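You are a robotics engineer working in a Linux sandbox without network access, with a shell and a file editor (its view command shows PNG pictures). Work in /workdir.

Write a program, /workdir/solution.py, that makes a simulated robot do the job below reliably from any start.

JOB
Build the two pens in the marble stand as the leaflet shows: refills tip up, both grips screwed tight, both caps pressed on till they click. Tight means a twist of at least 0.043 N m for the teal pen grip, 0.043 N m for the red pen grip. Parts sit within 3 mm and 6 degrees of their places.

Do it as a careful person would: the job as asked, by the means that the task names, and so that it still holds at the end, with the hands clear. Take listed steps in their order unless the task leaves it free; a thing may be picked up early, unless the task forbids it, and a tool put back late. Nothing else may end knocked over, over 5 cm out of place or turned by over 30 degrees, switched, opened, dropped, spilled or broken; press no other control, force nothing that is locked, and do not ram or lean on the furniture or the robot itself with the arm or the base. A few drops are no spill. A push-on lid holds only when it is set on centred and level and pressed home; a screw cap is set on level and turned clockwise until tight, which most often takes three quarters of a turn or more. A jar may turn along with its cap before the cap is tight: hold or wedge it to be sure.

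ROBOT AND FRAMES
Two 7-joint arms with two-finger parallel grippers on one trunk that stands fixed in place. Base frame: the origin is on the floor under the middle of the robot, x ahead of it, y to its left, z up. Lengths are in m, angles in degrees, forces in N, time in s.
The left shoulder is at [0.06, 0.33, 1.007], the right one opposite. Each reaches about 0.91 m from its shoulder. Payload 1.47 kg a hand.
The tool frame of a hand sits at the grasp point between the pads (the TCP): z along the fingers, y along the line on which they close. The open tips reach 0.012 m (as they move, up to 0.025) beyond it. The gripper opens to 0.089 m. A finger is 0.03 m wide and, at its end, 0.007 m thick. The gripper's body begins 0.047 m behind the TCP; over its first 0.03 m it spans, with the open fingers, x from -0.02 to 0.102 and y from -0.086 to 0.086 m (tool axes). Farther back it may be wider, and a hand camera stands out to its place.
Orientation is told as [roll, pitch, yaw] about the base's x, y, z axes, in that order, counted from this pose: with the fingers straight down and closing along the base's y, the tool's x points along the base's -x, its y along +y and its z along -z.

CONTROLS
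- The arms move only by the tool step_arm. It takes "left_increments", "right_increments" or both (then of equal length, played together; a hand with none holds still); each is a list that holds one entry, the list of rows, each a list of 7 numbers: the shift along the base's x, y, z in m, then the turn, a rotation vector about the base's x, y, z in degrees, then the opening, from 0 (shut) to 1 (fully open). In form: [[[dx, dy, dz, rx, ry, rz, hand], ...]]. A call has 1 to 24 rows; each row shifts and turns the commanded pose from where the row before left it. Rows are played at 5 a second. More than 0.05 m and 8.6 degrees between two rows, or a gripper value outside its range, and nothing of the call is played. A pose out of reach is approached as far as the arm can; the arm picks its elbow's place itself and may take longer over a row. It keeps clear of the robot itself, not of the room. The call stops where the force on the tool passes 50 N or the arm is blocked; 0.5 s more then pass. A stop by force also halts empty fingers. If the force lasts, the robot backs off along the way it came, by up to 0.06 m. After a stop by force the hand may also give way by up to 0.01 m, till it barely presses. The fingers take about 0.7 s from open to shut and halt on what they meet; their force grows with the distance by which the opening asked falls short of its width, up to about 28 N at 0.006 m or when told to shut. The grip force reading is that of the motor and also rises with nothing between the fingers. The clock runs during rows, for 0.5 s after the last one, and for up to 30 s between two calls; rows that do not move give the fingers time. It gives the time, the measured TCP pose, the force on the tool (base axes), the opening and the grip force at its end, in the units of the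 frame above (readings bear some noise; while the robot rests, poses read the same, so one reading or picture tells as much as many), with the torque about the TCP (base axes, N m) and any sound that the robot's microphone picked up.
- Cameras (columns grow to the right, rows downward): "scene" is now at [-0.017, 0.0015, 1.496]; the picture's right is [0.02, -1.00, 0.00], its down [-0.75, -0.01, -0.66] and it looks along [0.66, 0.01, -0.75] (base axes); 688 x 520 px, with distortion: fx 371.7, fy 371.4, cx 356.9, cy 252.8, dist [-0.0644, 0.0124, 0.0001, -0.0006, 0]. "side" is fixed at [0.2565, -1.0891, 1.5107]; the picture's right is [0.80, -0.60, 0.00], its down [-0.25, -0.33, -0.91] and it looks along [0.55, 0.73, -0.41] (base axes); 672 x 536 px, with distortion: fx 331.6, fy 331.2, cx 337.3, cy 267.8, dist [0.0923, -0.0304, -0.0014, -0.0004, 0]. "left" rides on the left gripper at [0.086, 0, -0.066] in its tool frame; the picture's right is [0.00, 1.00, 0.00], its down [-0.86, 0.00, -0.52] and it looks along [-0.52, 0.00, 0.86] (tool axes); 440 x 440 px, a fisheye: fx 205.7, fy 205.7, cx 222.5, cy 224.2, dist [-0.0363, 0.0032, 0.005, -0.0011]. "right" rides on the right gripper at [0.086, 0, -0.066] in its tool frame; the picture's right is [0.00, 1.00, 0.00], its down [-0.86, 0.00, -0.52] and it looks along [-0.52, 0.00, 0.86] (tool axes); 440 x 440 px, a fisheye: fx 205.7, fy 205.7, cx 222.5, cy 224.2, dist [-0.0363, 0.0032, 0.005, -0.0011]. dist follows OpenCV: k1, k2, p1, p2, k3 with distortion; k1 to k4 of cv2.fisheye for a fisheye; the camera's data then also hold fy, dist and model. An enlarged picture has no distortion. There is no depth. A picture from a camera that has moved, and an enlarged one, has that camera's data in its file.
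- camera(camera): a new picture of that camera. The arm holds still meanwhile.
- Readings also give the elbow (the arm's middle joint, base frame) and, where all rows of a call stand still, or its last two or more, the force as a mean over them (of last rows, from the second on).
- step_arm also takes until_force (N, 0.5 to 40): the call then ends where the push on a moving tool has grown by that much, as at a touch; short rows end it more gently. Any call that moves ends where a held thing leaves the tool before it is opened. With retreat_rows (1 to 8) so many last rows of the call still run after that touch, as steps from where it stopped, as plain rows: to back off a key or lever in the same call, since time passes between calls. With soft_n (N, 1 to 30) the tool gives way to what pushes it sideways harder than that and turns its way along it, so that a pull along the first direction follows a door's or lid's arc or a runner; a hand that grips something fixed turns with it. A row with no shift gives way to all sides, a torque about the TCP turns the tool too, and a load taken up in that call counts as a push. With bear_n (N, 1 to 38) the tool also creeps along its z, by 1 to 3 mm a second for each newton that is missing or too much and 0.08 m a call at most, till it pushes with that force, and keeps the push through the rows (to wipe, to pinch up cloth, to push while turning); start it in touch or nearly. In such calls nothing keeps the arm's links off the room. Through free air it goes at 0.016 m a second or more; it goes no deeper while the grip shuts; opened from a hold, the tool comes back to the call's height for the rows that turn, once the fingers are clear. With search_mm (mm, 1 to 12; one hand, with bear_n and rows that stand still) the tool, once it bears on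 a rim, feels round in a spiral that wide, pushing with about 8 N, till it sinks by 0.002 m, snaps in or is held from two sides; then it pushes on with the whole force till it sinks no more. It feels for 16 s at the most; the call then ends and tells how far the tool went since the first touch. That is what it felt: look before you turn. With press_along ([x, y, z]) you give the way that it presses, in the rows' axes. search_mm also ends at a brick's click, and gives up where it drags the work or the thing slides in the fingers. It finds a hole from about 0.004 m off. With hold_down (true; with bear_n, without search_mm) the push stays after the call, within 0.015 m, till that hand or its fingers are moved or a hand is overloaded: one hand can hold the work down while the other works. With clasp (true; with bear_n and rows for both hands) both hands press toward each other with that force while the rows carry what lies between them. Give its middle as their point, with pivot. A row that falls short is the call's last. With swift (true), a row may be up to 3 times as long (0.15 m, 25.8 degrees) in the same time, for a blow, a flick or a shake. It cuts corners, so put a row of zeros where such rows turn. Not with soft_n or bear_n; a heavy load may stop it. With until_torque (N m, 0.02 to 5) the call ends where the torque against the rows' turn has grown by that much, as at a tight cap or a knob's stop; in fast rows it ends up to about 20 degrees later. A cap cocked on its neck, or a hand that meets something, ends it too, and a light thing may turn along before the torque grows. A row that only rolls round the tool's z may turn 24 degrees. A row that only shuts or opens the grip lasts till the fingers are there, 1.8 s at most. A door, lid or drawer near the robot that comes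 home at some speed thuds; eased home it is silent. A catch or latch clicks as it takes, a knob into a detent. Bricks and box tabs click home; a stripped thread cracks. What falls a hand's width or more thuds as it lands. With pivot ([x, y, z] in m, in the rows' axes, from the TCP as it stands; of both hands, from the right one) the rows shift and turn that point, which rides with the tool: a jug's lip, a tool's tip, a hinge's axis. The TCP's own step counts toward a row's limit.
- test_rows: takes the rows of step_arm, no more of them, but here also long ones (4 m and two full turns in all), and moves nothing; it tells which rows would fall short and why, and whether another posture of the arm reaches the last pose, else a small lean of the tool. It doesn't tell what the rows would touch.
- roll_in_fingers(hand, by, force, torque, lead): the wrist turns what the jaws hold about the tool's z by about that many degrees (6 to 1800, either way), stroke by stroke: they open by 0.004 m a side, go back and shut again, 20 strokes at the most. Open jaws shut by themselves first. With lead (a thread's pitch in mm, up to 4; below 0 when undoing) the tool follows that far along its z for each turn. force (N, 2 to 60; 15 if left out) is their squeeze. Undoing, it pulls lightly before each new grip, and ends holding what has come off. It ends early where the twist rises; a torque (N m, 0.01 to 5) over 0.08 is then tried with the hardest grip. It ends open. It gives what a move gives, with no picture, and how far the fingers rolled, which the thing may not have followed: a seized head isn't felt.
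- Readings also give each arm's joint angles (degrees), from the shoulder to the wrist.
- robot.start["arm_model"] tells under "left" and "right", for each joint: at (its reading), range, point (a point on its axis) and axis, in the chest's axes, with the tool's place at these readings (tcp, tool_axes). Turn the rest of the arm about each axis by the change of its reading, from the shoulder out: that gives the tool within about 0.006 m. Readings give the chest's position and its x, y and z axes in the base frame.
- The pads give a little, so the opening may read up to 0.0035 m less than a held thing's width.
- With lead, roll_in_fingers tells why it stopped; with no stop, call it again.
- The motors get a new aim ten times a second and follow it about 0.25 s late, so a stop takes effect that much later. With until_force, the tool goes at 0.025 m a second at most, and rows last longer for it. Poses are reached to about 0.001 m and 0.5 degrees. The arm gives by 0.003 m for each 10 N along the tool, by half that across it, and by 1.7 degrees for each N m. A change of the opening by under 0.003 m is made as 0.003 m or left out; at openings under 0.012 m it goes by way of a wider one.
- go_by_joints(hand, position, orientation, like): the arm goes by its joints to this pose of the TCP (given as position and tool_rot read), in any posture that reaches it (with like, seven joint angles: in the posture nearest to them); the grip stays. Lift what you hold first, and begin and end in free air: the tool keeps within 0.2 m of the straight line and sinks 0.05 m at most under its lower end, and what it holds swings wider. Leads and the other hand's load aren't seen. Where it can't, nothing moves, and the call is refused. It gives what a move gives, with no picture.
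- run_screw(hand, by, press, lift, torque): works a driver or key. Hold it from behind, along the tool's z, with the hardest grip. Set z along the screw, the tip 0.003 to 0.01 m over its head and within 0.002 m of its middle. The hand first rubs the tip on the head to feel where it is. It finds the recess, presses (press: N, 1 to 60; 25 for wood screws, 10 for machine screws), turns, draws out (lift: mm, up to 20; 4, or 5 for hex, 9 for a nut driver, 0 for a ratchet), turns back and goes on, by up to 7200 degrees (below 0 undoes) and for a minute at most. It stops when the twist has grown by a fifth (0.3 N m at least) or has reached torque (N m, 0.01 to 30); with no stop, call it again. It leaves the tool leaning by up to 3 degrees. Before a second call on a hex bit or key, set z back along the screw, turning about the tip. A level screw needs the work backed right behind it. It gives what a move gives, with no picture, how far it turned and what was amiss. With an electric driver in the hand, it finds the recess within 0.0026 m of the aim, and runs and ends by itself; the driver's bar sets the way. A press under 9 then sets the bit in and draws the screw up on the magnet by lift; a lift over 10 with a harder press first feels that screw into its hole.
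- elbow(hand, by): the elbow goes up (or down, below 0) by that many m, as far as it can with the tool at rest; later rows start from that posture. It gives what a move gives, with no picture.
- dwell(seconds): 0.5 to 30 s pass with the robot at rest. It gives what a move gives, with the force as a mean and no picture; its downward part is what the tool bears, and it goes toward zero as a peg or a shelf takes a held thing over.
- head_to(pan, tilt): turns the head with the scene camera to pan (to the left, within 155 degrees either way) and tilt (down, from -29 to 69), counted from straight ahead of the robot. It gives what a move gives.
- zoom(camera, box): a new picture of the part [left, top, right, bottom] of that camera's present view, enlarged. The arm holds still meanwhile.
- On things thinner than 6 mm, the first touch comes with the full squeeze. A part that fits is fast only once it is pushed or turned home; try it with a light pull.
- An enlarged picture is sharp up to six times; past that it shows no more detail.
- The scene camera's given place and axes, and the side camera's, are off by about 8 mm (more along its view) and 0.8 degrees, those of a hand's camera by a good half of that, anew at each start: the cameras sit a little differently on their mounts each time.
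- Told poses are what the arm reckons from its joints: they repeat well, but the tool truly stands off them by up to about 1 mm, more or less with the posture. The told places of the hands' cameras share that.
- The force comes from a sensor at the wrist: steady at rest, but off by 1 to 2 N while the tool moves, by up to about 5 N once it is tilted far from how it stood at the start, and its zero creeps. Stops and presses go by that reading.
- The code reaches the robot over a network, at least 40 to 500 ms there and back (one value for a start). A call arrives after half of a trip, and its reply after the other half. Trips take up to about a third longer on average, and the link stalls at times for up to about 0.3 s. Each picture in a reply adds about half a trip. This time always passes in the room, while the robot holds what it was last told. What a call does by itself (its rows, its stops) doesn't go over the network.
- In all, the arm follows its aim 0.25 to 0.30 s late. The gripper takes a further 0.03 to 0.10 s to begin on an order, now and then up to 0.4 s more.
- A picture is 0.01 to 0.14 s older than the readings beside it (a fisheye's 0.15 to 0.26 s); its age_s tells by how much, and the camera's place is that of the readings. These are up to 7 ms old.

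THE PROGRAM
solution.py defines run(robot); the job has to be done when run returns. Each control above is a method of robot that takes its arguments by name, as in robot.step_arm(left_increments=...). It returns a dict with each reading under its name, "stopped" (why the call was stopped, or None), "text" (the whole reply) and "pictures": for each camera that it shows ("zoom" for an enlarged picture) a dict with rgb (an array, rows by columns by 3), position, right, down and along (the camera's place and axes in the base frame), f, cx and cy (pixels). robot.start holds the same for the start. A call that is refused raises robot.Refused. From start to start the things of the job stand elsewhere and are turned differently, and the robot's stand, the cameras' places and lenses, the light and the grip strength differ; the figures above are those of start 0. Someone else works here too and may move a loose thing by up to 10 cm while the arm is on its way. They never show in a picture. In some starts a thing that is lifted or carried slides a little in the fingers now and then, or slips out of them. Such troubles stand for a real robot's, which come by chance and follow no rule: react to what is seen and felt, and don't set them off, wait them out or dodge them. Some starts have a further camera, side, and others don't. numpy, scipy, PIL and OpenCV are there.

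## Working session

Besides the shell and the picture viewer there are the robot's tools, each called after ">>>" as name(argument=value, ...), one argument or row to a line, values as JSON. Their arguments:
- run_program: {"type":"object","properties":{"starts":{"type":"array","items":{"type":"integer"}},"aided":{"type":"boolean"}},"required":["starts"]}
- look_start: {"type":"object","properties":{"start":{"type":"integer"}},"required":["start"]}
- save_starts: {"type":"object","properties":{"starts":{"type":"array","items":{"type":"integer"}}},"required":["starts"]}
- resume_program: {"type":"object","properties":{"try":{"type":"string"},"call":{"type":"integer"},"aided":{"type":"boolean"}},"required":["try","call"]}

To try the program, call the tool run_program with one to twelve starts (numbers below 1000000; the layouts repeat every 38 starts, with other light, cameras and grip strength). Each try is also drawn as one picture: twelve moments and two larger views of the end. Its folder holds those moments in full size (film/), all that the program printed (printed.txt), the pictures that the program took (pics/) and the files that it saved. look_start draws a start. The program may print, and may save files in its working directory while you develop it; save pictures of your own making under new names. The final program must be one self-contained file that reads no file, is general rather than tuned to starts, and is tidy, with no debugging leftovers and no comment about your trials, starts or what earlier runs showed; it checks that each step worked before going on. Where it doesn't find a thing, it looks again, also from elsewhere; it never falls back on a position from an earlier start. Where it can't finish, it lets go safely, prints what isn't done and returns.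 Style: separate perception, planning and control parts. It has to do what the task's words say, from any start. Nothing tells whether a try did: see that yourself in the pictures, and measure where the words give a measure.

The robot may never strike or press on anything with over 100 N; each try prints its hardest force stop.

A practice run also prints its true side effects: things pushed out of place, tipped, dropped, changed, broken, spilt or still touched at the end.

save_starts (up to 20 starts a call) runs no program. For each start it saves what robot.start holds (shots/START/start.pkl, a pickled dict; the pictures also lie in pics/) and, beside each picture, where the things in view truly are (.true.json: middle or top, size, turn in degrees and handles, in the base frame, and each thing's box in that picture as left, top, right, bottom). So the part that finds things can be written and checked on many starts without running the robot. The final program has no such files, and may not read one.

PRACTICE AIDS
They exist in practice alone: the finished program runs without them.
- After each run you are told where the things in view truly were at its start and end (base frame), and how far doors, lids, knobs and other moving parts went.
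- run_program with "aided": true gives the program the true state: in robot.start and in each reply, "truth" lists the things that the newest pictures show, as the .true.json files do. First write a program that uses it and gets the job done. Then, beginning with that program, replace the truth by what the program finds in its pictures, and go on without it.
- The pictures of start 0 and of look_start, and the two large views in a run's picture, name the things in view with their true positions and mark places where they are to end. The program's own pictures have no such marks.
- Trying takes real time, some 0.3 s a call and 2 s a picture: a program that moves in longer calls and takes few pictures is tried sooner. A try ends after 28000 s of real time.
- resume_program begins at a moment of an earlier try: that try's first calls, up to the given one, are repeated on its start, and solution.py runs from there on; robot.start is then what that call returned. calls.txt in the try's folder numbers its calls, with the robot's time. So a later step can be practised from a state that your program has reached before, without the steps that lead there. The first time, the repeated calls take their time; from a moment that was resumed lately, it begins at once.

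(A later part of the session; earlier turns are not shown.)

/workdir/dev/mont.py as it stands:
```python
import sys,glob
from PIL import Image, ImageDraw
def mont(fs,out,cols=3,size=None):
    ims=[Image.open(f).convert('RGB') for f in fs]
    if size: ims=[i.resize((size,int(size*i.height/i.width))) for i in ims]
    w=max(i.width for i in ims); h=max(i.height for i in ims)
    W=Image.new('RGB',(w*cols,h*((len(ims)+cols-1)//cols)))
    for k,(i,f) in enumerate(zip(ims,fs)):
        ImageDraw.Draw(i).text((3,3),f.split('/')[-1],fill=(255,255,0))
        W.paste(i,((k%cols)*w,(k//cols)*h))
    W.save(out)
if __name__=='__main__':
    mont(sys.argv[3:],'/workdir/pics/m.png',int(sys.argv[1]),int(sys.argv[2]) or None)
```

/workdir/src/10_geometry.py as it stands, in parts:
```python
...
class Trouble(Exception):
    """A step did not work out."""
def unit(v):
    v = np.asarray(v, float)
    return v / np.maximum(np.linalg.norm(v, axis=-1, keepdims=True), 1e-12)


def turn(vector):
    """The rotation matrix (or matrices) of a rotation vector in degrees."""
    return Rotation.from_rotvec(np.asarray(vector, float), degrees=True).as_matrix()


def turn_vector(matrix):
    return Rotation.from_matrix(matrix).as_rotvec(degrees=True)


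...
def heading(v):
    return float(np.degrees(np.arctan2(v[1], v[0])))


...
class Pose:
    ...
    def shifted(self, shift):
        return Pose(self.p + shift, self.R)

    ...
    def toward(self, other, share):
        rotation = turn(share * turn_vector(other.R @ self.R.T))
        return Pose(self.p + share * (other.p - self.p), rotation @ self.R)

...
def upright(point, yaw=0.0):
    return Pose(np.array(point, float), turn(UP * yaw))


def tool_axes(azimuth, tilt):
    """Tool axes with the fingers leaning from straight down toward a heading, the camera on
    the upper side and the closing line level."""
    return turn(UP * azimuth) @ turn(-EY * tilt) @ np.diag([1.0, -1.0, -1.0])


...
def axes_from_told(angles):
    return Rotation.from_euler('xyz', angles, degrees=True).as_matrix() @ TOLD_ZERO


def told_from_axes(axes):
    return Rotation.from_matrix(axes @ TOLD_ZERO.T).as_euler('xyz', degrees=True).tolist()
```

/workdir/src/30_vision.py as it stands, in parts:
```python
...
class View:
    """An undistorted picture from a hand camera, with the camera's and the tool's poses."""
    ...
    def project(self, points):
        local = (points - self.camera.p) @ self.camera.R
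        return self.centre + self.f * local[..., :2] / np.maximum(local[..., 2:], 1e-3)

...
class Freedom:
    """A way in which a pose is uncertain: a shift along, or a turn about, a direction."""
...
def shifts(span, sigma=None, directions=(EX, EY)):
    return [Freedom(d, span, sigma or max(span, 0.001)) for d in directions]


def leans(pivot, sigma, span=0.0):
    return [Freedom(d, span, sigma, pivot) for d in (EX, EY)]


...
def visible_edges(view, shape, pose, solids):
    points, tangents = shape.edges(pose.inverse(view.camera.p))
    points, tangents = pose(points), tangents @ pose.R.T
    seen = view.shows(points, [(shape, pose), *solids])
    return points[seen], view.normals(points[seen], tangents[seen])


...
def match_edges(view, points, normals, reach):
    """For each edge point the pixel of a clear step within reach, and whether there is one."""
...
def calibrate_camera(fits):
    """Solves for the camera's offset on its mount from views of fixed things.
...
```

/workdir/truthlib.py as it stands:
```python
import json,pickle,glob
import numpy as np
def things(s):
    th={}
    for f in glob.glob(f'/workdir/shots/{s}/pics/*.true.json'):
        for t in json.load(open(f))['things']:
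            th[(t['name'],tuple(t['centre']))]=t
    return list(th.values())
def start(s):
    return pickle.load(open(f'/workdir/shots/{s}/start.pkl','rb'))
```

```bash
cd /workdir && cat > src/50_kinematics.py <<'EOF'

# ======================================================================================
# Planning: the arms' reach and postures
# ======================================================================================

class ArmModel:
    """Kinematics of one arm, from the model that the robot tells."""

    def __init__(self, start, side):
        model = start['arm_model'][side]
        chest = Pose(np.array(start['chest position'], float), np.array(start['chest axes'], float).T)
        self.zero = np.array(model['at'])
        self.limits = np.array(model['range'])
        self.points = chest(model['point'])
        self.axes = unit(np.array(model['axis']) @ chest.R.T)
        self.tool = chest @ Pose(np.array(model['tcp']), np.array(model['tool_axes']).T)
        self.shoulder = self.points[1]
        self.span = (np.linalg.norm(self.points[3] - self.points[1])
                     + np.linalg.norm(self.points[5] - self.points[3]))
        wrist = self.tool.inverse(self.points[5])
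        self.wrist_back, self.wrist_offset = -wrist[2], np.hypot(*wrist[:2])

    def spare_reach(self, tool):
        """By how much the arm is short of full stretch at a tool pose."""
        shoulder = tool.inverse(self.shoulder)
        return self.span - np.hypot(shoulder[2] + self.wrist_back, np.hypot(*shoulder[:2]) - self.wrist_offset)

    def bearing(self, point):
        return heading(point - self.shoulder)

    def forward(self, joints):
        """The tool's pose, its Jacobian and the joints' points."""
        moved, axes, points = Pose(np.zeros(3)), [], []
        for axis, point, rotation in zip(self.axes, self.points, turn(self.axes * (joints - self.zero)[:, None])):
            axes.append(moved.R @ axis)
            points.append(moved(point))
            moved = moved @ Pose(point - rotation @ point, rotation)
        tool, axes, points = moved @ self.tool, np.array(axes), np.array(points)
        return tool, np.vstack([np.cross(axes, tool.p - points).T, axes.T]), points

    def posture(self, tool, seed=None):
        """Joint angles for a tool pose with the elbow up and the wrist unwound, or None."""
        if seed is None:
            seed = [self.bearing(tool.p) * self.axes[0, 2], 10, 0, 100, 0, 40, 0]
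        joints = np.array(seed, float)
        slack = np.array([0, 0, 1, 0, 0.4, 0, 0.1])
        for step in range(70):
            pose, jacobian, _ = self.forward(joints)
            miss = np.r_[tool.p - pose.p, 0.3 * np.radians(turn_vector(tool.R @ pose.R.T))]
            if step > 40 and np.linalg.norm(miss) < 1e-4:
                return joints
            jacobian[3:] *= 0.3
            inverse = jacobian.T @ np.linalg.inv(jacobian @ jacobian.T + 1e-4 * np.eye(6))
            change = inverse @ miss
            if step < 40:
                change -= (np.eye(7) - inverse @ jacobian) @ (0.5 * slack * np.radians(joints))
            change *= min(1.0, 0.3 / max(abs(change).max(), 1e-9))
            joints = np.clip(joints + np.degrees(change), self.limits[:, 0] + 5, self.limits[:, 1] - 5)
        return None

EOF
cat > src/70_control.py <<'EOF'

# ======================================================================================
# Control: one hand with its camera
# ======================================================================================

class Link:
    """The robot and its latest readings."""

    def __init__(self, robot):
        self.robot = robot
        self.readings = robot.start

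    def call(self, control, **arguments):
        try:
            reply = getattr(self.robot, control)(**arguments)
        except self.robot.Refused as refusal:
            raise Trouble(f'{control} was refused: {refusal}') from refusal
        if 'left_position' in reply:
            self.readings = reply
        return reply


class Hand:
    """Moves one arm and takes pictures with its camera. `aim` mirrors the commanded pose."""

    def __init__(self, link, side):
        self.link, self.side = link, side
        self.model = ArmModel(link.readings, side)
        self.lens = link.readings['pictures'][side]
        self.correction = Pose(np.zeros(3))
        self.aim = self.pose
        self.asked = self.opening

    def reading(self, name):
        return np.array(self.link.readings[f'{self.side}_{name}'], float)

    @property
    def pose(self):
        return Pose(self.reading('position'), axes_from_told(self.reading('tool_rot')))

    @property
    def opening(self):
        return float(self.reading('opening'))

    @property
    def force(self):
        return self.reading('contact_force')

    @property
    def joints(self):
        return self.reading('joint angles')

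    @property
    def mount(self):
        return CAMERA_MOUNT @ self.correction

    def play(self, steps, **options):
        """Plays (pose, opening) steps as rows, and gives the last reply."""
        reply = None
        for first in range(0, len(steps), 24):
            rows = []
            for pose, opening in steps[first:first + 24]:
                rows.append([*map(float, pose.p - self.aim.p), *map(float, turn_vector(pose.R @ self.aim.R.T)),
                             float(np.clip(opening / FULL_OPENING, 0, 1))])
                self.aim, self.asked = pose, opening
            reply = self.link.call('step_arm', **{f'{self.side}_increments': [rows]}, **options)
            if reply['stopped'] or 'search_mm' in options or 'bear_n' in options:
                self.aim = self.pose
                break
        return reply

    def steps(self, poses, pace=0.025, spin=7.0, opening=None, start=None):
        """Straight stretches through poses, cut into steps of at most a pace and a spin."""
        steps, last = [], start or self.aim
        for pose in poses:
            distance, angle = last.gap(pose)
            count = int(np.ceil(max(distance / pace, angle / spin, 1e-6)))
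            steps += [(last.toward(pose, (k + 1) / count), self.asked if opening is None else opening)
                      for k in range(count)]
            last = pose
        return steps

    def move(self, *poses, pace=0.025, opening=None):
        """Moves through free air."""
        steps = self.steps(poses, pace, opening=opening)
        reply = self.play(steps + steps[-1:])
        distance, angle = self.pose.gap(poses[-1])
        if reply['stopped'] or distance > 0.005 or angle > 2.5:
            self.aim = self.pose
            raise Trouble(f"the {self.side} hand did not arrive: {reply['stopped'] or 'it fell short'}")

    def settle(self, goal, tolerance=0.00025, tries=6):
        """Nudges the tool until it reads within a level tolerance of the goal."""
        for _ in range(tries):
            miss = goal.p - self.pose.p
            if np.hypot(*miss[:2]) < tolerance and abs(miss[2]) < 0.0008:
                return
            self.play([(self.aim.shifted(miss * [0.8, 0.8, 0.6]), self.asked)] * 2)

    def feel(self, goal, force, pace=0.002):
        """Moves toward a pose until it is there or meets a force; tells whether it met one."""
        return bool(self.play(self.steps([goal], pace), until_force=force)['stopped'])

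    def grip(self, opening):
        self.play([(self.aim, opening)] * 2)

    def rest(self, rows=2):
        self.play([(self.aim, self.asked)] * rows)

    def swing_to(self, pose, joints):
        """Goes to a pose by the joints, to take up a new posture."""
        self.link.call('go_by_joints', hand=self.side, position=pose.p.tolist(),
                       orientation=told_from_axes(pose.R), like=[float(q) for q in joints])
        self.aim = self.pose

    def fisheye_pixels(self, points):
        local = (self.pose @ self.mount).inverse(points)
        off_axis = np.hypot(local[:, 0], local[:, 1]) + 1e-9
        angle = np.arctan2(off_axis, local[:, 2])
        bent = angle * (1 + sum(k * angle ** (2 * n + 2) for n, k in enumerate(self.lens['dist'])))
        return np.array([self.lens['cx'], self.lens['cy']]) + local[:, :2] * (self.lens['f'] * bent / off_axis)[:, None]

    def look(self, points, margin=0.012):
        """An enlarged picture that shows these points with a margin round them."""
        points = np.atleast_2d(points)
        pixels = self.fisheye_pixels(np.vstack([points + margin * d for d in np.vstack([np.eye(3), -np.eye(3)])]))
        size = np.array(self.lens['rgb'].shape[1::-1])
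        half = float(np.clip(np.ptp(pixels, axis=0).max() / 2, 34, 130))
        middle = np.clip((pixels.min(axis=0) + pixels.max(axis=0)) / 2, half, size - half)
        box = [int(round(v)) for v in (*(middle - half), *(middle + half))]
        picture = self.link.call('zoom', camera=self.side, box=box)['pictures']['zoom']
        axes = Rotation.from_matrix(np.array([picture['right'], picture['down'], picture['along']]).T).as_matrix()
        camera = Pose(np.array(picture['position']), axes).toward(self.pose @ CAMERA_MOUNT, 0.5)
        return View(picture, camera @ self.correction, camera @ CAMERA_MOUNT.inverse, self.opening)

EOF
cat > dev/hooks.py <<'EOF'

# ---- development hooks (never part of the final file) ----
import pickle, atexit
DEV={'fits':[],'n':0,'truth':{}}
_fit_shape=fit_shape
def _shape_name(shape):
    return next((k for k,v in globals().items() if v is shape and k.isupper()),'shape')
def fit_shape(views,shape,guess,freedoms,solids=()):
    fit=_fit_shape(views,shape,guess,freedoms,solids)
    DEV['n']+=1
    for j,view in enumerate(views):
        im=(255*(view.rgb/255)**0.7).astype('u1')
        pts,n=visible_edges(view,shape,fit.pose,solids)
        if len(pts):
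            px,found=match_edges(view,pts,n,2.0)
            for u,f in zip(view.project(pts),found): cv2.circle(im,(int(round(u[0])),int(round(u[1]))),0,(0,255,0) if f else (255,0,255),-1)
        cv2.putText(im,'%s %.2f'%(_shape_name(shape),fit.quality),(5,30),0,0.5,(255,255,0))
        cv2.imwrite('fit%03d_%d.jpg'%(DEV['n'],j),im[...,::-1],[cv2.IMWRITE_JPEG_QUALITY,88])
    print('  fit%03d'%DEV['n'],_shape_name(shape),'q%.2f'%fit.quality,(fit.pose.p*1000).round(1),'d',((fit.pose.p-guess.p)*1000).round(1),'ax',np.degrees(fit.pose.axis[:2]).round(1),'yaw %.1f'%fit.pose.yaw,[v.tag for v in views])
    return fit
_look=Hand.look
def _look2(self,points,margin=0.012):
    v=_look(self,points,margin); v.tag=DEV.get('calls',0)
    np.savez('view%03d.npz'%v.tag,f=v.f,c=v.centre,cp=v.camera.p,cR=v.camera.R,tp=v.tool.p,tR=v.tool.R,op=v.opening,side=self.side)
    return v
Hand.look=_look2
_call=Link.call
def _call2(self,control,**a):
    r=_call(self,control,**a); DEV['calls']=DEV.get('calls',0)+1
    if r.get('truth'): DEV['truth']=r['truth']
    extra={k:v for k,v in r.items() if k not in('text','pictures','truth','clock','taken') and not k.startswith(('left','right','chest','head')) and v}
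    if control!='zoom' and (extra or DEV.get('verbose')):
        s='left' if ('left_increments' in a or a.get('hand')=='left') else 'right'
        print('   call',DEV['calls'],control,{k:v for k,v in a.items() if 'incr' not in k and k not in('like','position','orientation')},r.get(s+'_position'),'F',r.get(s+'_contact_force'),'T',r.get(s+'_torque'),'op',r.get(s+'_opening'),r.get(s+'_finger_force'),extra)
    return r
Link.call=_call2
EOF
cat > dev/build.sh <<'EOF'
#!/bin/bash
# build.sh final | build.sh dev [extra files]
cd /workdir
if [ "$1" = final ]; then cat src/*.py > solution.py; else shift; cat src/*.py dev/hooks.py "$@" > solution.py; fi
python3 -m py_compile solution.py
EOF
chmod +x dev/build.sh
cat > dev/ecommon.py <<'EOF'
def home(hand):
    pose=Pose(np.array([0.45,0.36 if hand.side=='left' else -0.36,1.03]),tool_axes(0,30))
    hand.swing_to(pose,hand.model.posture(pose))
def held_at(point,axes,g): return Pose(np.array(point)-axes@np.array(g),axes)
def calibrate(hand,holes):
    mid=np.mean(holes,axis=0); b=hand.model.bearing(mid); fits=[[],[]]
    for az,tilt,off in [(0,30,[-.01,0,.08]),(45,30,[-.01,0,.08]),(0,55,[-.02,0,.10]),(-45,30,[-.01,0,.08]),(0,10,[-.04,0,.08])]:
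        hand.move(Pose(mid+off,tool_axes(b*.5+az,tilt)))
        v=hand.look(holes,0.025)
        for k in (0,1):
            g=upright(holes[k]); f=_fit_shape([v],SOCKET,g,shifts(0.008)+[Freedom(unit(g.p-v.camera.p),0.015,0.02),Freedom(UP,0,5,g.p)])
            if f.quality>0.7: fits[k].append(f)
    c,pl,sc=calibrate_camera(fits); hand.correction=c
    print('cal',c.p.tolist(),turn_vector(c.R).tolist(),np.round(pl,5).tolist(),sc,list(map(len,fits)))
    return pl
def in_hand(tool,pivot,span=0.003,tspan=4):
    return [Freedom(tool.R[:,1],tspan,5,pivot),Freedom(unit(np.cross(tool.R[:,1],UP)),span,0.003),Freedom(UP,0,0.002),Freedom(tool.R[:,1],0.001,0.001)]
def show(h,tag=''): print(tag,(h.pose.p*1000).round(1),'aim-pose',((h.aim.p-h.pose.p)*1000).round(1),'F',h.force,'T',h.reading('torque'),'op',h.opening,h.reading('finger_force'),'q',h.joints)
EOF
cat > dev/e4.py <<'EOF'
def run(robot):
    link=Link(robot); L,R=Hand(link,'left'),Hand(link,'right')
    home(L); home(R)
    holes=calibrate(L,np.array([[.62,.08,.78],[.62,-.01,.78]]))
    for B,hole in (([0.552,0.181,0.746],holes[0]),([0.558,0.233,0.746],holes[1])):
        g=upright(B,-6); G=[-0.003,0,0.012]
        A=tool_axes(-6,30)
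        L.move(held_at(g.at(0.084+0.09),A,G),opening=0.04)
        L.move(held_at(g.at(0.084+0.035),A,G))
        v=L.look(g.at(0.09),0.015)
        f=fit_shape([v],BARREL_TOP,g,shifts(0.005)+[Freedom(UP,0,0.002),Freedom(UP,8,8,g.p)])
        f2=fit_shape([v],BARREL,f.pose,shifts(0.001)+[Freedom(UP,0,0.002),Freedom(UP,0,8,f.pose.p)]+leans(f.pose.at(0.09),2))
        g=upright(np.r_[f.pose.p[:2],0.746],f.pose.yaw)
        A=tool_axes(g.yaw,30); T=held_at(g.at(0.084),A,G)
        L.move(T,pace=0.01); L.settle(T,0.0004); show(L,'at grasp')
        L.grip(0); show(L,'shut')
        held=L.pose.inverse@g
        L.move(T.shifted(UP*0.03),pace=0.005); show(L,'up')
        L.move(T.shifted(UP*0.13))
        goal=upright(hole+UP*0.012,0)
        L.move((goal@held.inverse).shifted(UP*0.08),goal@held.inverse); show(L,'above')
        for it in range(2):
            g=L.pose@held
            v=L.look([g.p,g.at(0.096),hole],0.015)
            g=v.tool@held
            f=fit_shape([v],BARREL,g,in_hand(v.tool,g.at(0.084))+[Freedom(UP,0,2,g.p),Freedom(unit(np.cross(v.tool.R[:,1],UP)),0,0.5,g.at(0.084))])
            held=v.tool.inverse@f.pose; print('held',(held.p*1000).round(1),held.axis.round(3))
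            s=fit_shape([v],SOCKET,upright(hole),shifts(0.002)+[Freedom(UP,0,1,hole)],[(BARREL,f.pose)])
            T=upright(s.pose.p+UP*0.002,0)@held.inverse
            L.move(T); L.settle(T); show(L,'aligned')
        DEV['verbose']=1
        met=L.feel(L.aim.shifted(-UP*0.006),3,pace=0.001); show(L,'feel %s'%met)
        if met:
            r=L.play([(L.aim,L.asked)]*3,bear_n=8,search_mm=3,press_along=[0,0,-1]); show(L,'search'); print(r['text'][-400:])
        met=L.feel(L.aim.shifted(-UP*0.04),8,pace=0.002); show(L,'feel %s'%met); print('foot',(L.pose@held).p)
        L.rest(); show(L)
        L.grip(0.035); show(L,'open')
        DEV['verbose']=0
        g=L.pose@held
        L.move(L.aim.shifted(UP*0.035))
        v=L.look(g.at(0.09),0.015)
        f=fit_shape([v],BARREL_TOP,g,shifts(0.003)+[Freedom(UP,0.003,0.003),Freedom(UP,3,3,g.p)])
        L.move(L.aim.shifted(UP*0.08))
EOF
dev/build.sh dev dev/ecommon.py dev/e4.py
```

```text
(no output)
```

>>> run_program(
  starts=[12],
  aided=true,
)

```text
start 12: the program crashed; ended at 85 s after 55 calls; force stops 0; side effects: pen red barrel is still touched; picture: runs/007_start12/film.png
truly, at the start (base frame, m): teal pen barrel middle [0.552, 0.181, 0.794], turned -96.0 degrees; brass ring middle [0.594, -0.081, 0.744], turned -162.0 degrees; pen refill middle [0.503, 0.239, 0.809], turned -96.0 degrees; red pen barrel middle [0.558, 0.233, 0.794], turned -96.0 degrees; brass ring middle [0.416, 0.007, 0.744], turned -46.0 degrees; pen refill middle [0.497, 0.187, 0.809], turned -96.0 degrees; teal pen grip middle [0.448, 0.245, 0.78], turned -96.0 degrees; teal pen cap middle [0.532, 0.09, 0.748], turned -57.0 degrees; red pen grip middle [0.443, 0.193, 0.78], turned -96.0 degrees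; red pen cap middle [0.534, -0.205, 0.76], turned 62.0 degrees; marble pen stand middle [0.62, 0.035, 0.76], turned -90.0 degrees; peg board middle [0.577, -0.172, 0.752], turned -90.0 degrees; diamond border block middle [0.66, 0.46, 0.752], turned 89.0 degrees; leaflet middle [0.496, 0.73, 0.873], turned 90.0 degrees; barrel rack middle [0.5, 0.213, 0.754], turned -96.0 degrees; letter w block middle [0.729, 0.462, 0.752], turned 87.0 degrees
truly, at the end (base frame, m): teal pen barrel middle [0.62, 0.08, 0.796], turned -90.0 degrees; brass ring middle [0.594, -0.081, 0.744], turned -162.0 degrees; pen refill middle [0.503, 0.239, 0.809], turned -96.0 degrees; red pen barrel middle [0.609, 0.032, 0.921], turned -91.0 degrees; brass ring middle [0.416, 0.007, 0.744], turned -46.0 degrees; pen refill middle [0.497, 0.187, 0.809], turned -96.0 degrees; teal pen grip middle [0.448, 0.245, 0.78], turned -96.0 degrees; teal pen cap middle [0.532, 0.09, 0.748], turned -57.0 degrees; red pen grip middle [0.443, 0.193, 0.78], turned -96.0 degrees; red pen cap middle [0.534, -0.205, 0.76], turned 62.0 degrees; marble pen stand middle [0.62, 0.035, 0.76], turned -90.0 degrees; leaflet middle [0.793, 0.002, 0.873], turned -92.0 degrees; barrel rack middle [0.5, 0.213, 0.754], turned -96.0 degrees; peg board middle [0.577, -0.172, 0.752], turned -90.0 degrees; letter w block middle [0.729, 0.384, 0.752], turned 86.0 degrees; lantern roof middle [0.67, -0.635, 0.768], turned 93.0 degrees
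0, -0.3, 1.3] T [-0.03, 0.1, 0.02] op 0.0166 28.0 {'stopped': "stopped in row 17 (left hand): the force on the tool changed by as much as was asked; the commanded pose now lies on the row's line, as far along as the tool got", 'stopped in row 17 (left hand)': "the force on the tool changed by as much as was asked; the commanded pose now lies on the row's line, as far along as the tool got"}
feel True [617.4  79.6 845.1] aim-pose [0. 0. 0.] F [ 0.  -0.3  1.3] T [-0.03  0.1   0.02] op 0.0166 28.0 q [  67.2   63.1  -73.9   83.8 -113.2  -49.5  167.9]
foot [0.61980385 0.07945115 0.75027902]
   call 41 step_arm {} [0.6175, 0.0796, 0.8451] F [0.1, 0.0, 0.4] T [-0.03, 0.08, 0.01] op 0.0166 28.2 {}
 [617.5  79.6 845.1] aim-pose [-0.1  0.   0. ] F [0.1 0.  0.4] T [-0.03  0.08  0.01] op 0.0166 28.2 q [  67.2   63.1  -73.9   83.8 -113.2  -49.5  167.9]
   call 42 step_arm {} [0.6175, 0.0796, 0.8451] F [0.3, 0.0, 0.3] T [-0.02, 0.05, 0.01] op 0.0352 0.1 {}
open [617.5  79.6 845.1] aim-pose [-0.1  0.   0. ] F [0.3 0.  0.3] T [-0.02  0.05  0.01] op 0.0352 0.1 q [  67.2   63.1  -73.9   83.9 -113.2  -49.5  167.9]
  fit007 BARREL_TOP q0.98 [620.2  79.4 748.8] d [ 0.3 -0.2 -1.5] ax [-0.1  0. ] yaw 0.4 [44]
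  fit008 BARREL_TOP q0.99 [557.5 232.6 746.6] d [-0.5 -0.4  0.6] ax [0. 0.] yaw -6.0 [48]
  fit009 BARREL q0.83 [557.5 232.4 746.8] d [ 0.  -0.2  0.2] ax [0.  0.1] yaw -5.9 [48]
at grasp [554.3 233.3 841.5] aim-pose [ 0.3 -0.5  0.1] F [0.4 0.1 0.1] T [-0.02  0.06  0.01] op 0.04 0.0 q [  60.9   29.9  -66.1  124.6 -105.7  -28.3  115.6]
shut [554.3 233.3 841.5] aim-pose [ 0.3 -0.5  0.1] F [0.4 0.1 0.1] T [-0.01  0.04  0.02] op 0.0173 28.2 q [  60.9   29.9  -66.1  124.6 -105.7  -28.3  115.6]
up [553.7 233.  872.1] aim-pose [ 0.4 -0.  -0.2] F [ 0.5  0.  -0.2] T [-0.02  0.07  0.01] op 0.0173 28.2 q [  66.8   31.   -73.7  121.3 -112.6  -33.3  124. ]
Traceback (most recent call last):
  File "solution.py", line 775, in run
    L.move((goal@held.inverse).shifted(UP*0.08),goal@held.inverse); show(L,'above')
    ~~~~~~^^^^^^^^^^^^^^^^^^^^^^^^^^^^^^^^^^^^^^^^^^^^^^^^^^^^^^^^
  File "solution.py", line 655, in move
    raise Trouble(f"the {self.side} hand did not arrive: {reply['stopped'] or 'it fell short'}")
<run_path>.Trouble: the left hand did not arrive: it fell short
```

```bash
cd /workdir; head -n 26 runs/007_start12/printed.txt | cut -c1-330; python3 dev/mont.py 3 0 $(ls runs/007_start12/fit*.jpg | head -9)
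```

```text
cal [-0.0015548261133447707, 0.002466058287484157, -0.012506080121159462] [0.08530654212460001, 0.24539321846678358, -0.04198608375660867] [[0.61967, 0.08018, 0.77973], [0.61982, -0.0105, 0.77973]] 1.3839288565622143 [5, 5]
  fit001 BARREL_TOP q0.99 [551.7 180.8 746.5] d [-0.3 -0.2  0.5] ax [0. 0.] yaw -6.1 [15]
  fit002 BARREL q0.84 [551.8 180.6 746.7] d [ 0.1 -0.2  0.2] ax [-0.   0.1] yaw -6.1 [15]
at grasp [548.5 181.5 842.5] aim-pose [ 0.6  1.5 -0.5] F [0.1 0.  0. ] T [-0.02  0.01  0.02] op 0.0403 0.0 q [  64.3   28.7  -60.2  119.1 -121.7  -24.   138.4]
shut [548.5 181.5 842.5] aim-pose [ 0.6  1.5 -0.5] F [ 0.1 -0.1  0.2] T [0.01 0.02 0.03] op 0.0166 28.0 q [  64.3   28.7  -60.2  119.1 -121.7  -24.   138.4]
up [547.9 179.9 872.5] aim-pose [ 0.4  1.3 -0.6] F [ 0.4 -0.1 -0.1] T [0.   0.06 0.03] op 0.0166 27.9 q [  70.8   29.8  -68.1  116.3 -125.7  -29.5  144. ]
above [615.8  79.1 888.1] aim-pose [0.6 1.4 0.1] F [ 0.2  0.  -0.2] T [0.   0.03 0.01] op 0.0166 28.4 q [  68.2   60.7  -77.4   81.9 -116.1  -53.   170.1]
  fit003 BARREL q0.86 [619.6  79.  793. ] d [0.4 0.1 1.6] ax [-1. -0.] yaw 0.4 [23]
held [-44.8   0.4  83.8] [ 0.491 -0.004 -0.871]
  fit004 SOCKET q0.99 [619.4  79.2 779.7] d [-0.2 -1.   0. ] ax [0. 0.] yaw 0.0 [23]
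aligned [616.7  78.8 877.3] aim-pose [ 0.8  1.8 -0.6] F [0.4 0.1 0. ] T [-0.03  0.06  0.02] op 0.0166 27.8 q [  67.3   61.7  -76.5   81.2 -115.5  -53.1  170.1]
  fit005 BARREL q0.85 [619.2  78.6 782.5] d [-0.1  0.1  0.2] ax [-0.2 -0. ] yaw 0.4 [31]
held [-44.7   0.3  83.6] [ 0.492 -0.003 -0.871]
  fit006 SOCKET q0.97 [619.6  79.5 779.7] d [-0.1 -0.7  0. ] ax [0. 0.] yaw 0.1 [31]
aligned [616.7  79.8 876. ] aim-pose [ 1.   1.  -0.1] F [ 0.4 -0.1 -0.1] T [0.   0.07 0.02] op 0.0166 28.2 q [  67.3   61.6  -76.3   81.6 -115.4  -52.9  169.8]
   call 39 step_arm {'until_force': 3} [0.6169, 0.0796, 0.8704] F [0.5, -0.1, 0.0] T [0.0, 0.03, 0.03] op 0.0166 28.0 {}
feel False [616.9  79.6 870.4] aim-pose [ 0.8  1.2 -0.5] F [ 0.5 -0.1  0. ] T [0.   0.03 0.03] op 0.0166 28.0 q [  67.4   61.9  -75.9   82.1 -115.   -52.2  169.4]
   call 40 step_arm {'until_force': 8} [0.6174, 0.0796, 0.8451] F [0.0, -0.3, 1.3] T [-0.03, 0.1, 0.02] op 0.0166 28.0 {'stopped': "stopped in row 17 (left hand): the force on the tool changed by as much as was asked; the commanded pose now lies on the row's line, as far along as the tool got", 'stopped in row 17 (left hand)': "
feel True [617.4  79.6 845.1] aim-pose [0. 0. 0.] F [ 0.  -0.3  1.3] T [-0.03  0.1   0.02] op 0.0166 28.0 q [  67.2   63.1  -73.9   83.8 -113.2  -49.5  167.9]
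foot [0.61980385 0.07945115 0.75027902]
   call 41 step_arm {} [0.6175, 0.0796, 0.8451] F [0.1, 0.0, 0.4] T [-0.03, 0.08, 0.01] op 0.0166 28.2 {}
 [617.5  79.6 845.1] aim-pose [-0.1  0.   0. ] F [0.1 0.  0.4] T [-0.03  0.08  0.01] op 0.0166 28.2 q [  67.2   63.1  -73.9   83.8 -113.2  -49.5  167.9]
   call 42 step_arm {} [0.6175, 0.0796, 0.8451] F [0.3, 0.0, 0.3] T [-0.02, 0.05, 0.01] op 0.0352 0.1 {}
open [617.5  79.6 845.1] aim-pose [-0.1  0.   0. ] F [0.3 0.  0.3] T [-0.02  0.05  0.01] op 0.0352 0.1 q [  67.2   63.1  -73.9   83.9 -113.2  -49.5  167.9]
  fit007 BARREL_TOP q0.98 [620.2  79.4 748.8] d [ 0.3 -0.2 -1.5] ax [-0.1  0. ] yaw 0.4 [44]
  fit008 BARREL_TOP q0.99 [557.5 232.6 746.6] d [-0.5 -0.4  0.6] ax [0. 0.] yaw -6.0 [48]
```

View /workdir/pics/m.png

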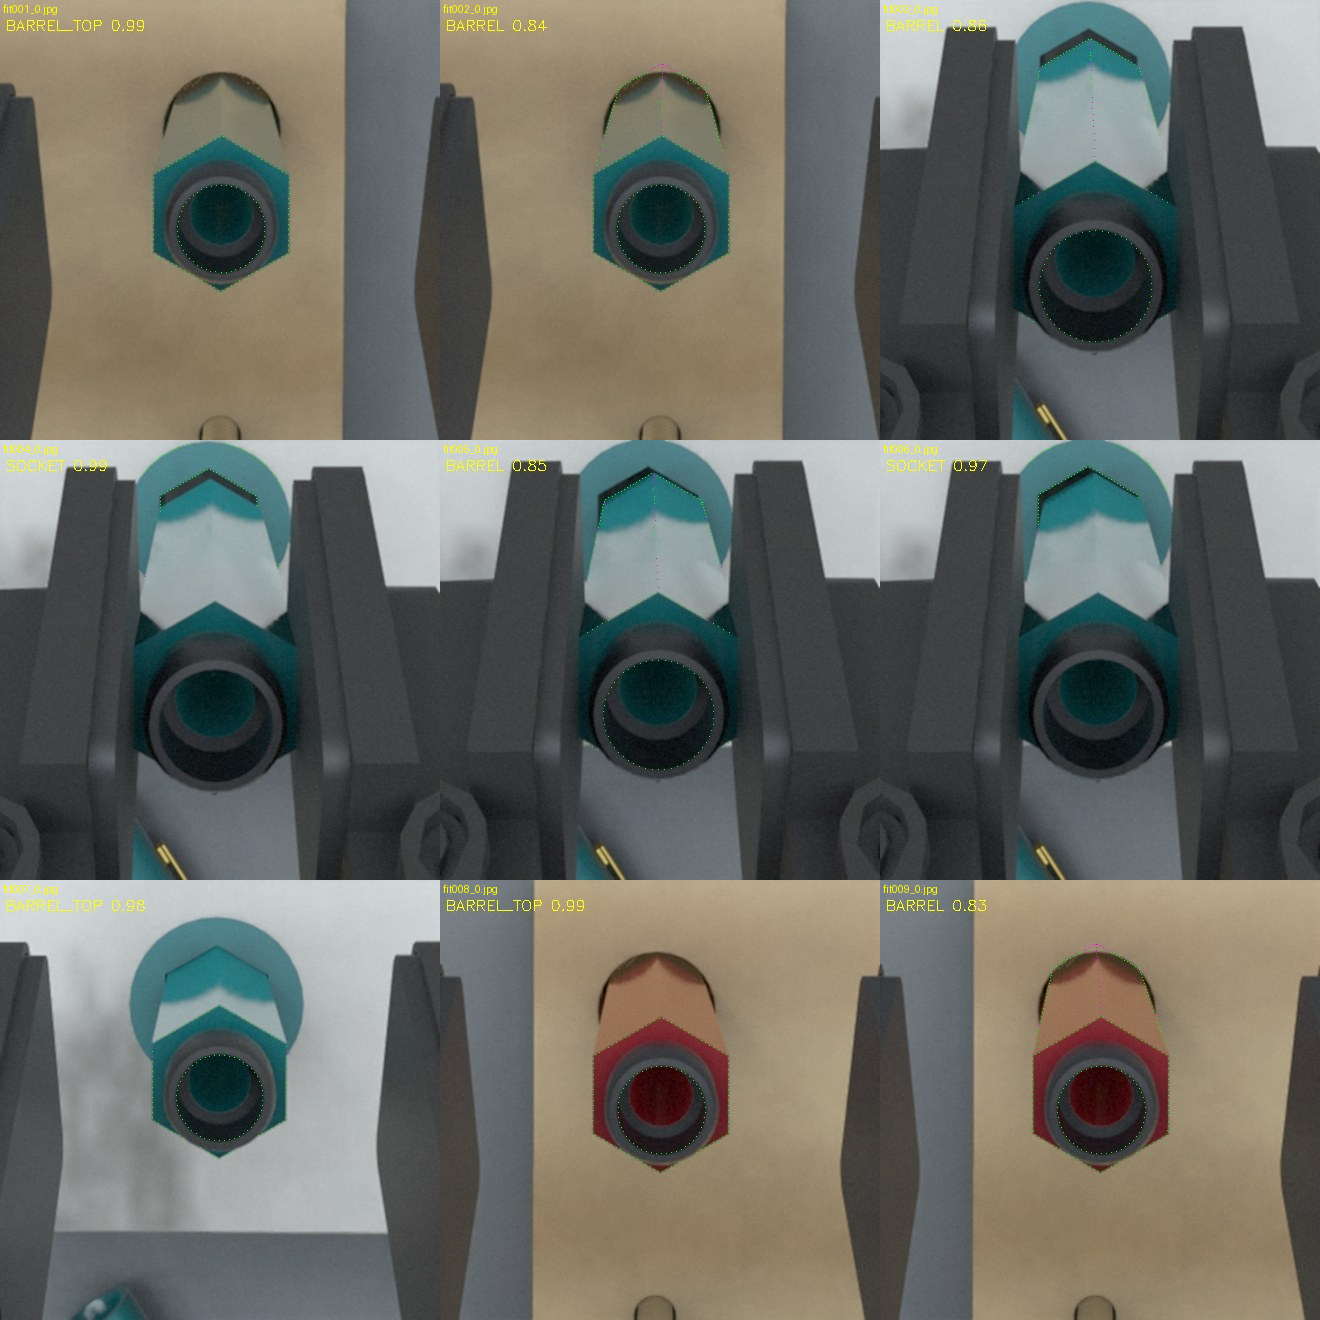

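```bash
cd /workdir
python3 - <<'EOF'
s=open('/workdir/src/50_kinematics.py').read()
s=s.replace("slack = np.array([0, 0, 1, 0, 0.4, 0, 0.1])","slack = np.array([0.3, 0, 0.5, 0, 1.5, 0, 0.3])")
s=s.replace("""                change -= (np.eye(7) - inverse @ jacobian) @ (0.5 * slack * np.radians(joints))
""","""                change -= (np.eye(7) - inverse @ jacobian) @ (0.5 * slack * np.radians(joints - easy))
""")
s=s.replace("""        if seed is None:
            seed = [self.bearing(tool.p) * self.axes[0, 2], 10, 0, 100, 0, 40, 0]
        joints = np.array(seed, float)
""","""        easy = np.array([self.bearing(tool.p) * self.axes[0, 2], 10, 0, 100, 0, 40, 0])
        joints = easy.copy() if seed is None else np.array(seed, float)
""")
open('/workdir/src/50_kinematics.py','w').write(s)
s=open('/workdir/src/70_control.py').read()
s=s.replace("""            rows = []
            for pose""","""            rows, line = [], [self.aim] + [pose for pose, _ in steps[first:first + 24]]
            for pose""")
s=s.replace("""            if reply['stopped'] or 'search_mm' in options or 'bear_n' in options:
                self.aim = self.pose
                break
""","""            if 'bear_n' in options:
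                self.aim = self.pose
            elif reply['stopped']:
                self.aim = self.nearest_on(line)
            if reply['stopped']:
                break
""")
s=s.replace("""    def steps(self""","""    def nearest_on(self, line):
        \"\"\"The pose along a line of poses that lies nearest to the tool.\"\"\"
        poses = [a.toward(b, share) for a, b in zip(line[:-1], line[1:]) for share in np.linspace(0, 1, 11)]
        return min(poses, key=lambda pose: np.hypot(*(np.array(pose.gap(self.pose)) * [1, 0.001])))

    def steps(self""")
open('/workdir/src/70_control.py','w').write(s)
s=open('/workdir/dev/hooks.py').read()
s=s.replace("not k.startswith(('left','right','chest','head')) and v}","not k.startswith(('left','right','chest','head','stopped in')) and v}\n    if 'stopped' in extra: extra['stopped']=extra['stopped'][:90]")
open('/workdir/dev/hooks.py','w').write(s)
EOF
cat > dev/a5.py <<'EOF'
from devlib import *
from truthlib import start
st=start(12)
for side,pts in (('left',[(.45,.2,.8),(.55,.18,.84),(.62,-.01,.88),(.77,-.11,.86)]),('right',[(.42,0,.76),(.62,.08,.88),(.77,-.02,.88)])):
    m=ArmModel(st,side)
    for p in pts:
        p=np.array(p); b=m.bearing(p)
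        for az,t in ((0,0),(0,30),(40,30),(-40,30),(0,45),(0,90),(30,90)):
            T=Pose(p,tool_axes(b+az,t)); q=m.posture(T)
            print(side,p,az,t,'%.3f'%m.spare_reach(T),None if q is None else (q.round().astype(int).tolist(),m.forward(q)[2][3].round(2).tolist()))
EOF
cd dev; PYTHONPATH=/workdir python3 a5.py
```

```text
Traceback (most recent call last):
  File "/workdir/dev/a5.py", line 1, in <module>
    from devlib import *
  File "/workdir/dev/devlib.py", line 3, in <module>
    exec(compile(src,'all_src','exec'),globals())
    ~~~~^^^^^^^^^^^^^^^^^^^^^^^^^^^^^^^^^^^^^^^^^
  File "all_src", line 10, in <module>
    for u,f in zip((view.project(pts)+.5)*scale-.5,found): cv2.circle(im,(int(round(u[0])),int(round(u[1]))),0 if scale==1 else 1,(0,255,0) if f else (255,0,255),-1)
    ^^
ModuleNotFoundError: No module named 'cv2'
```

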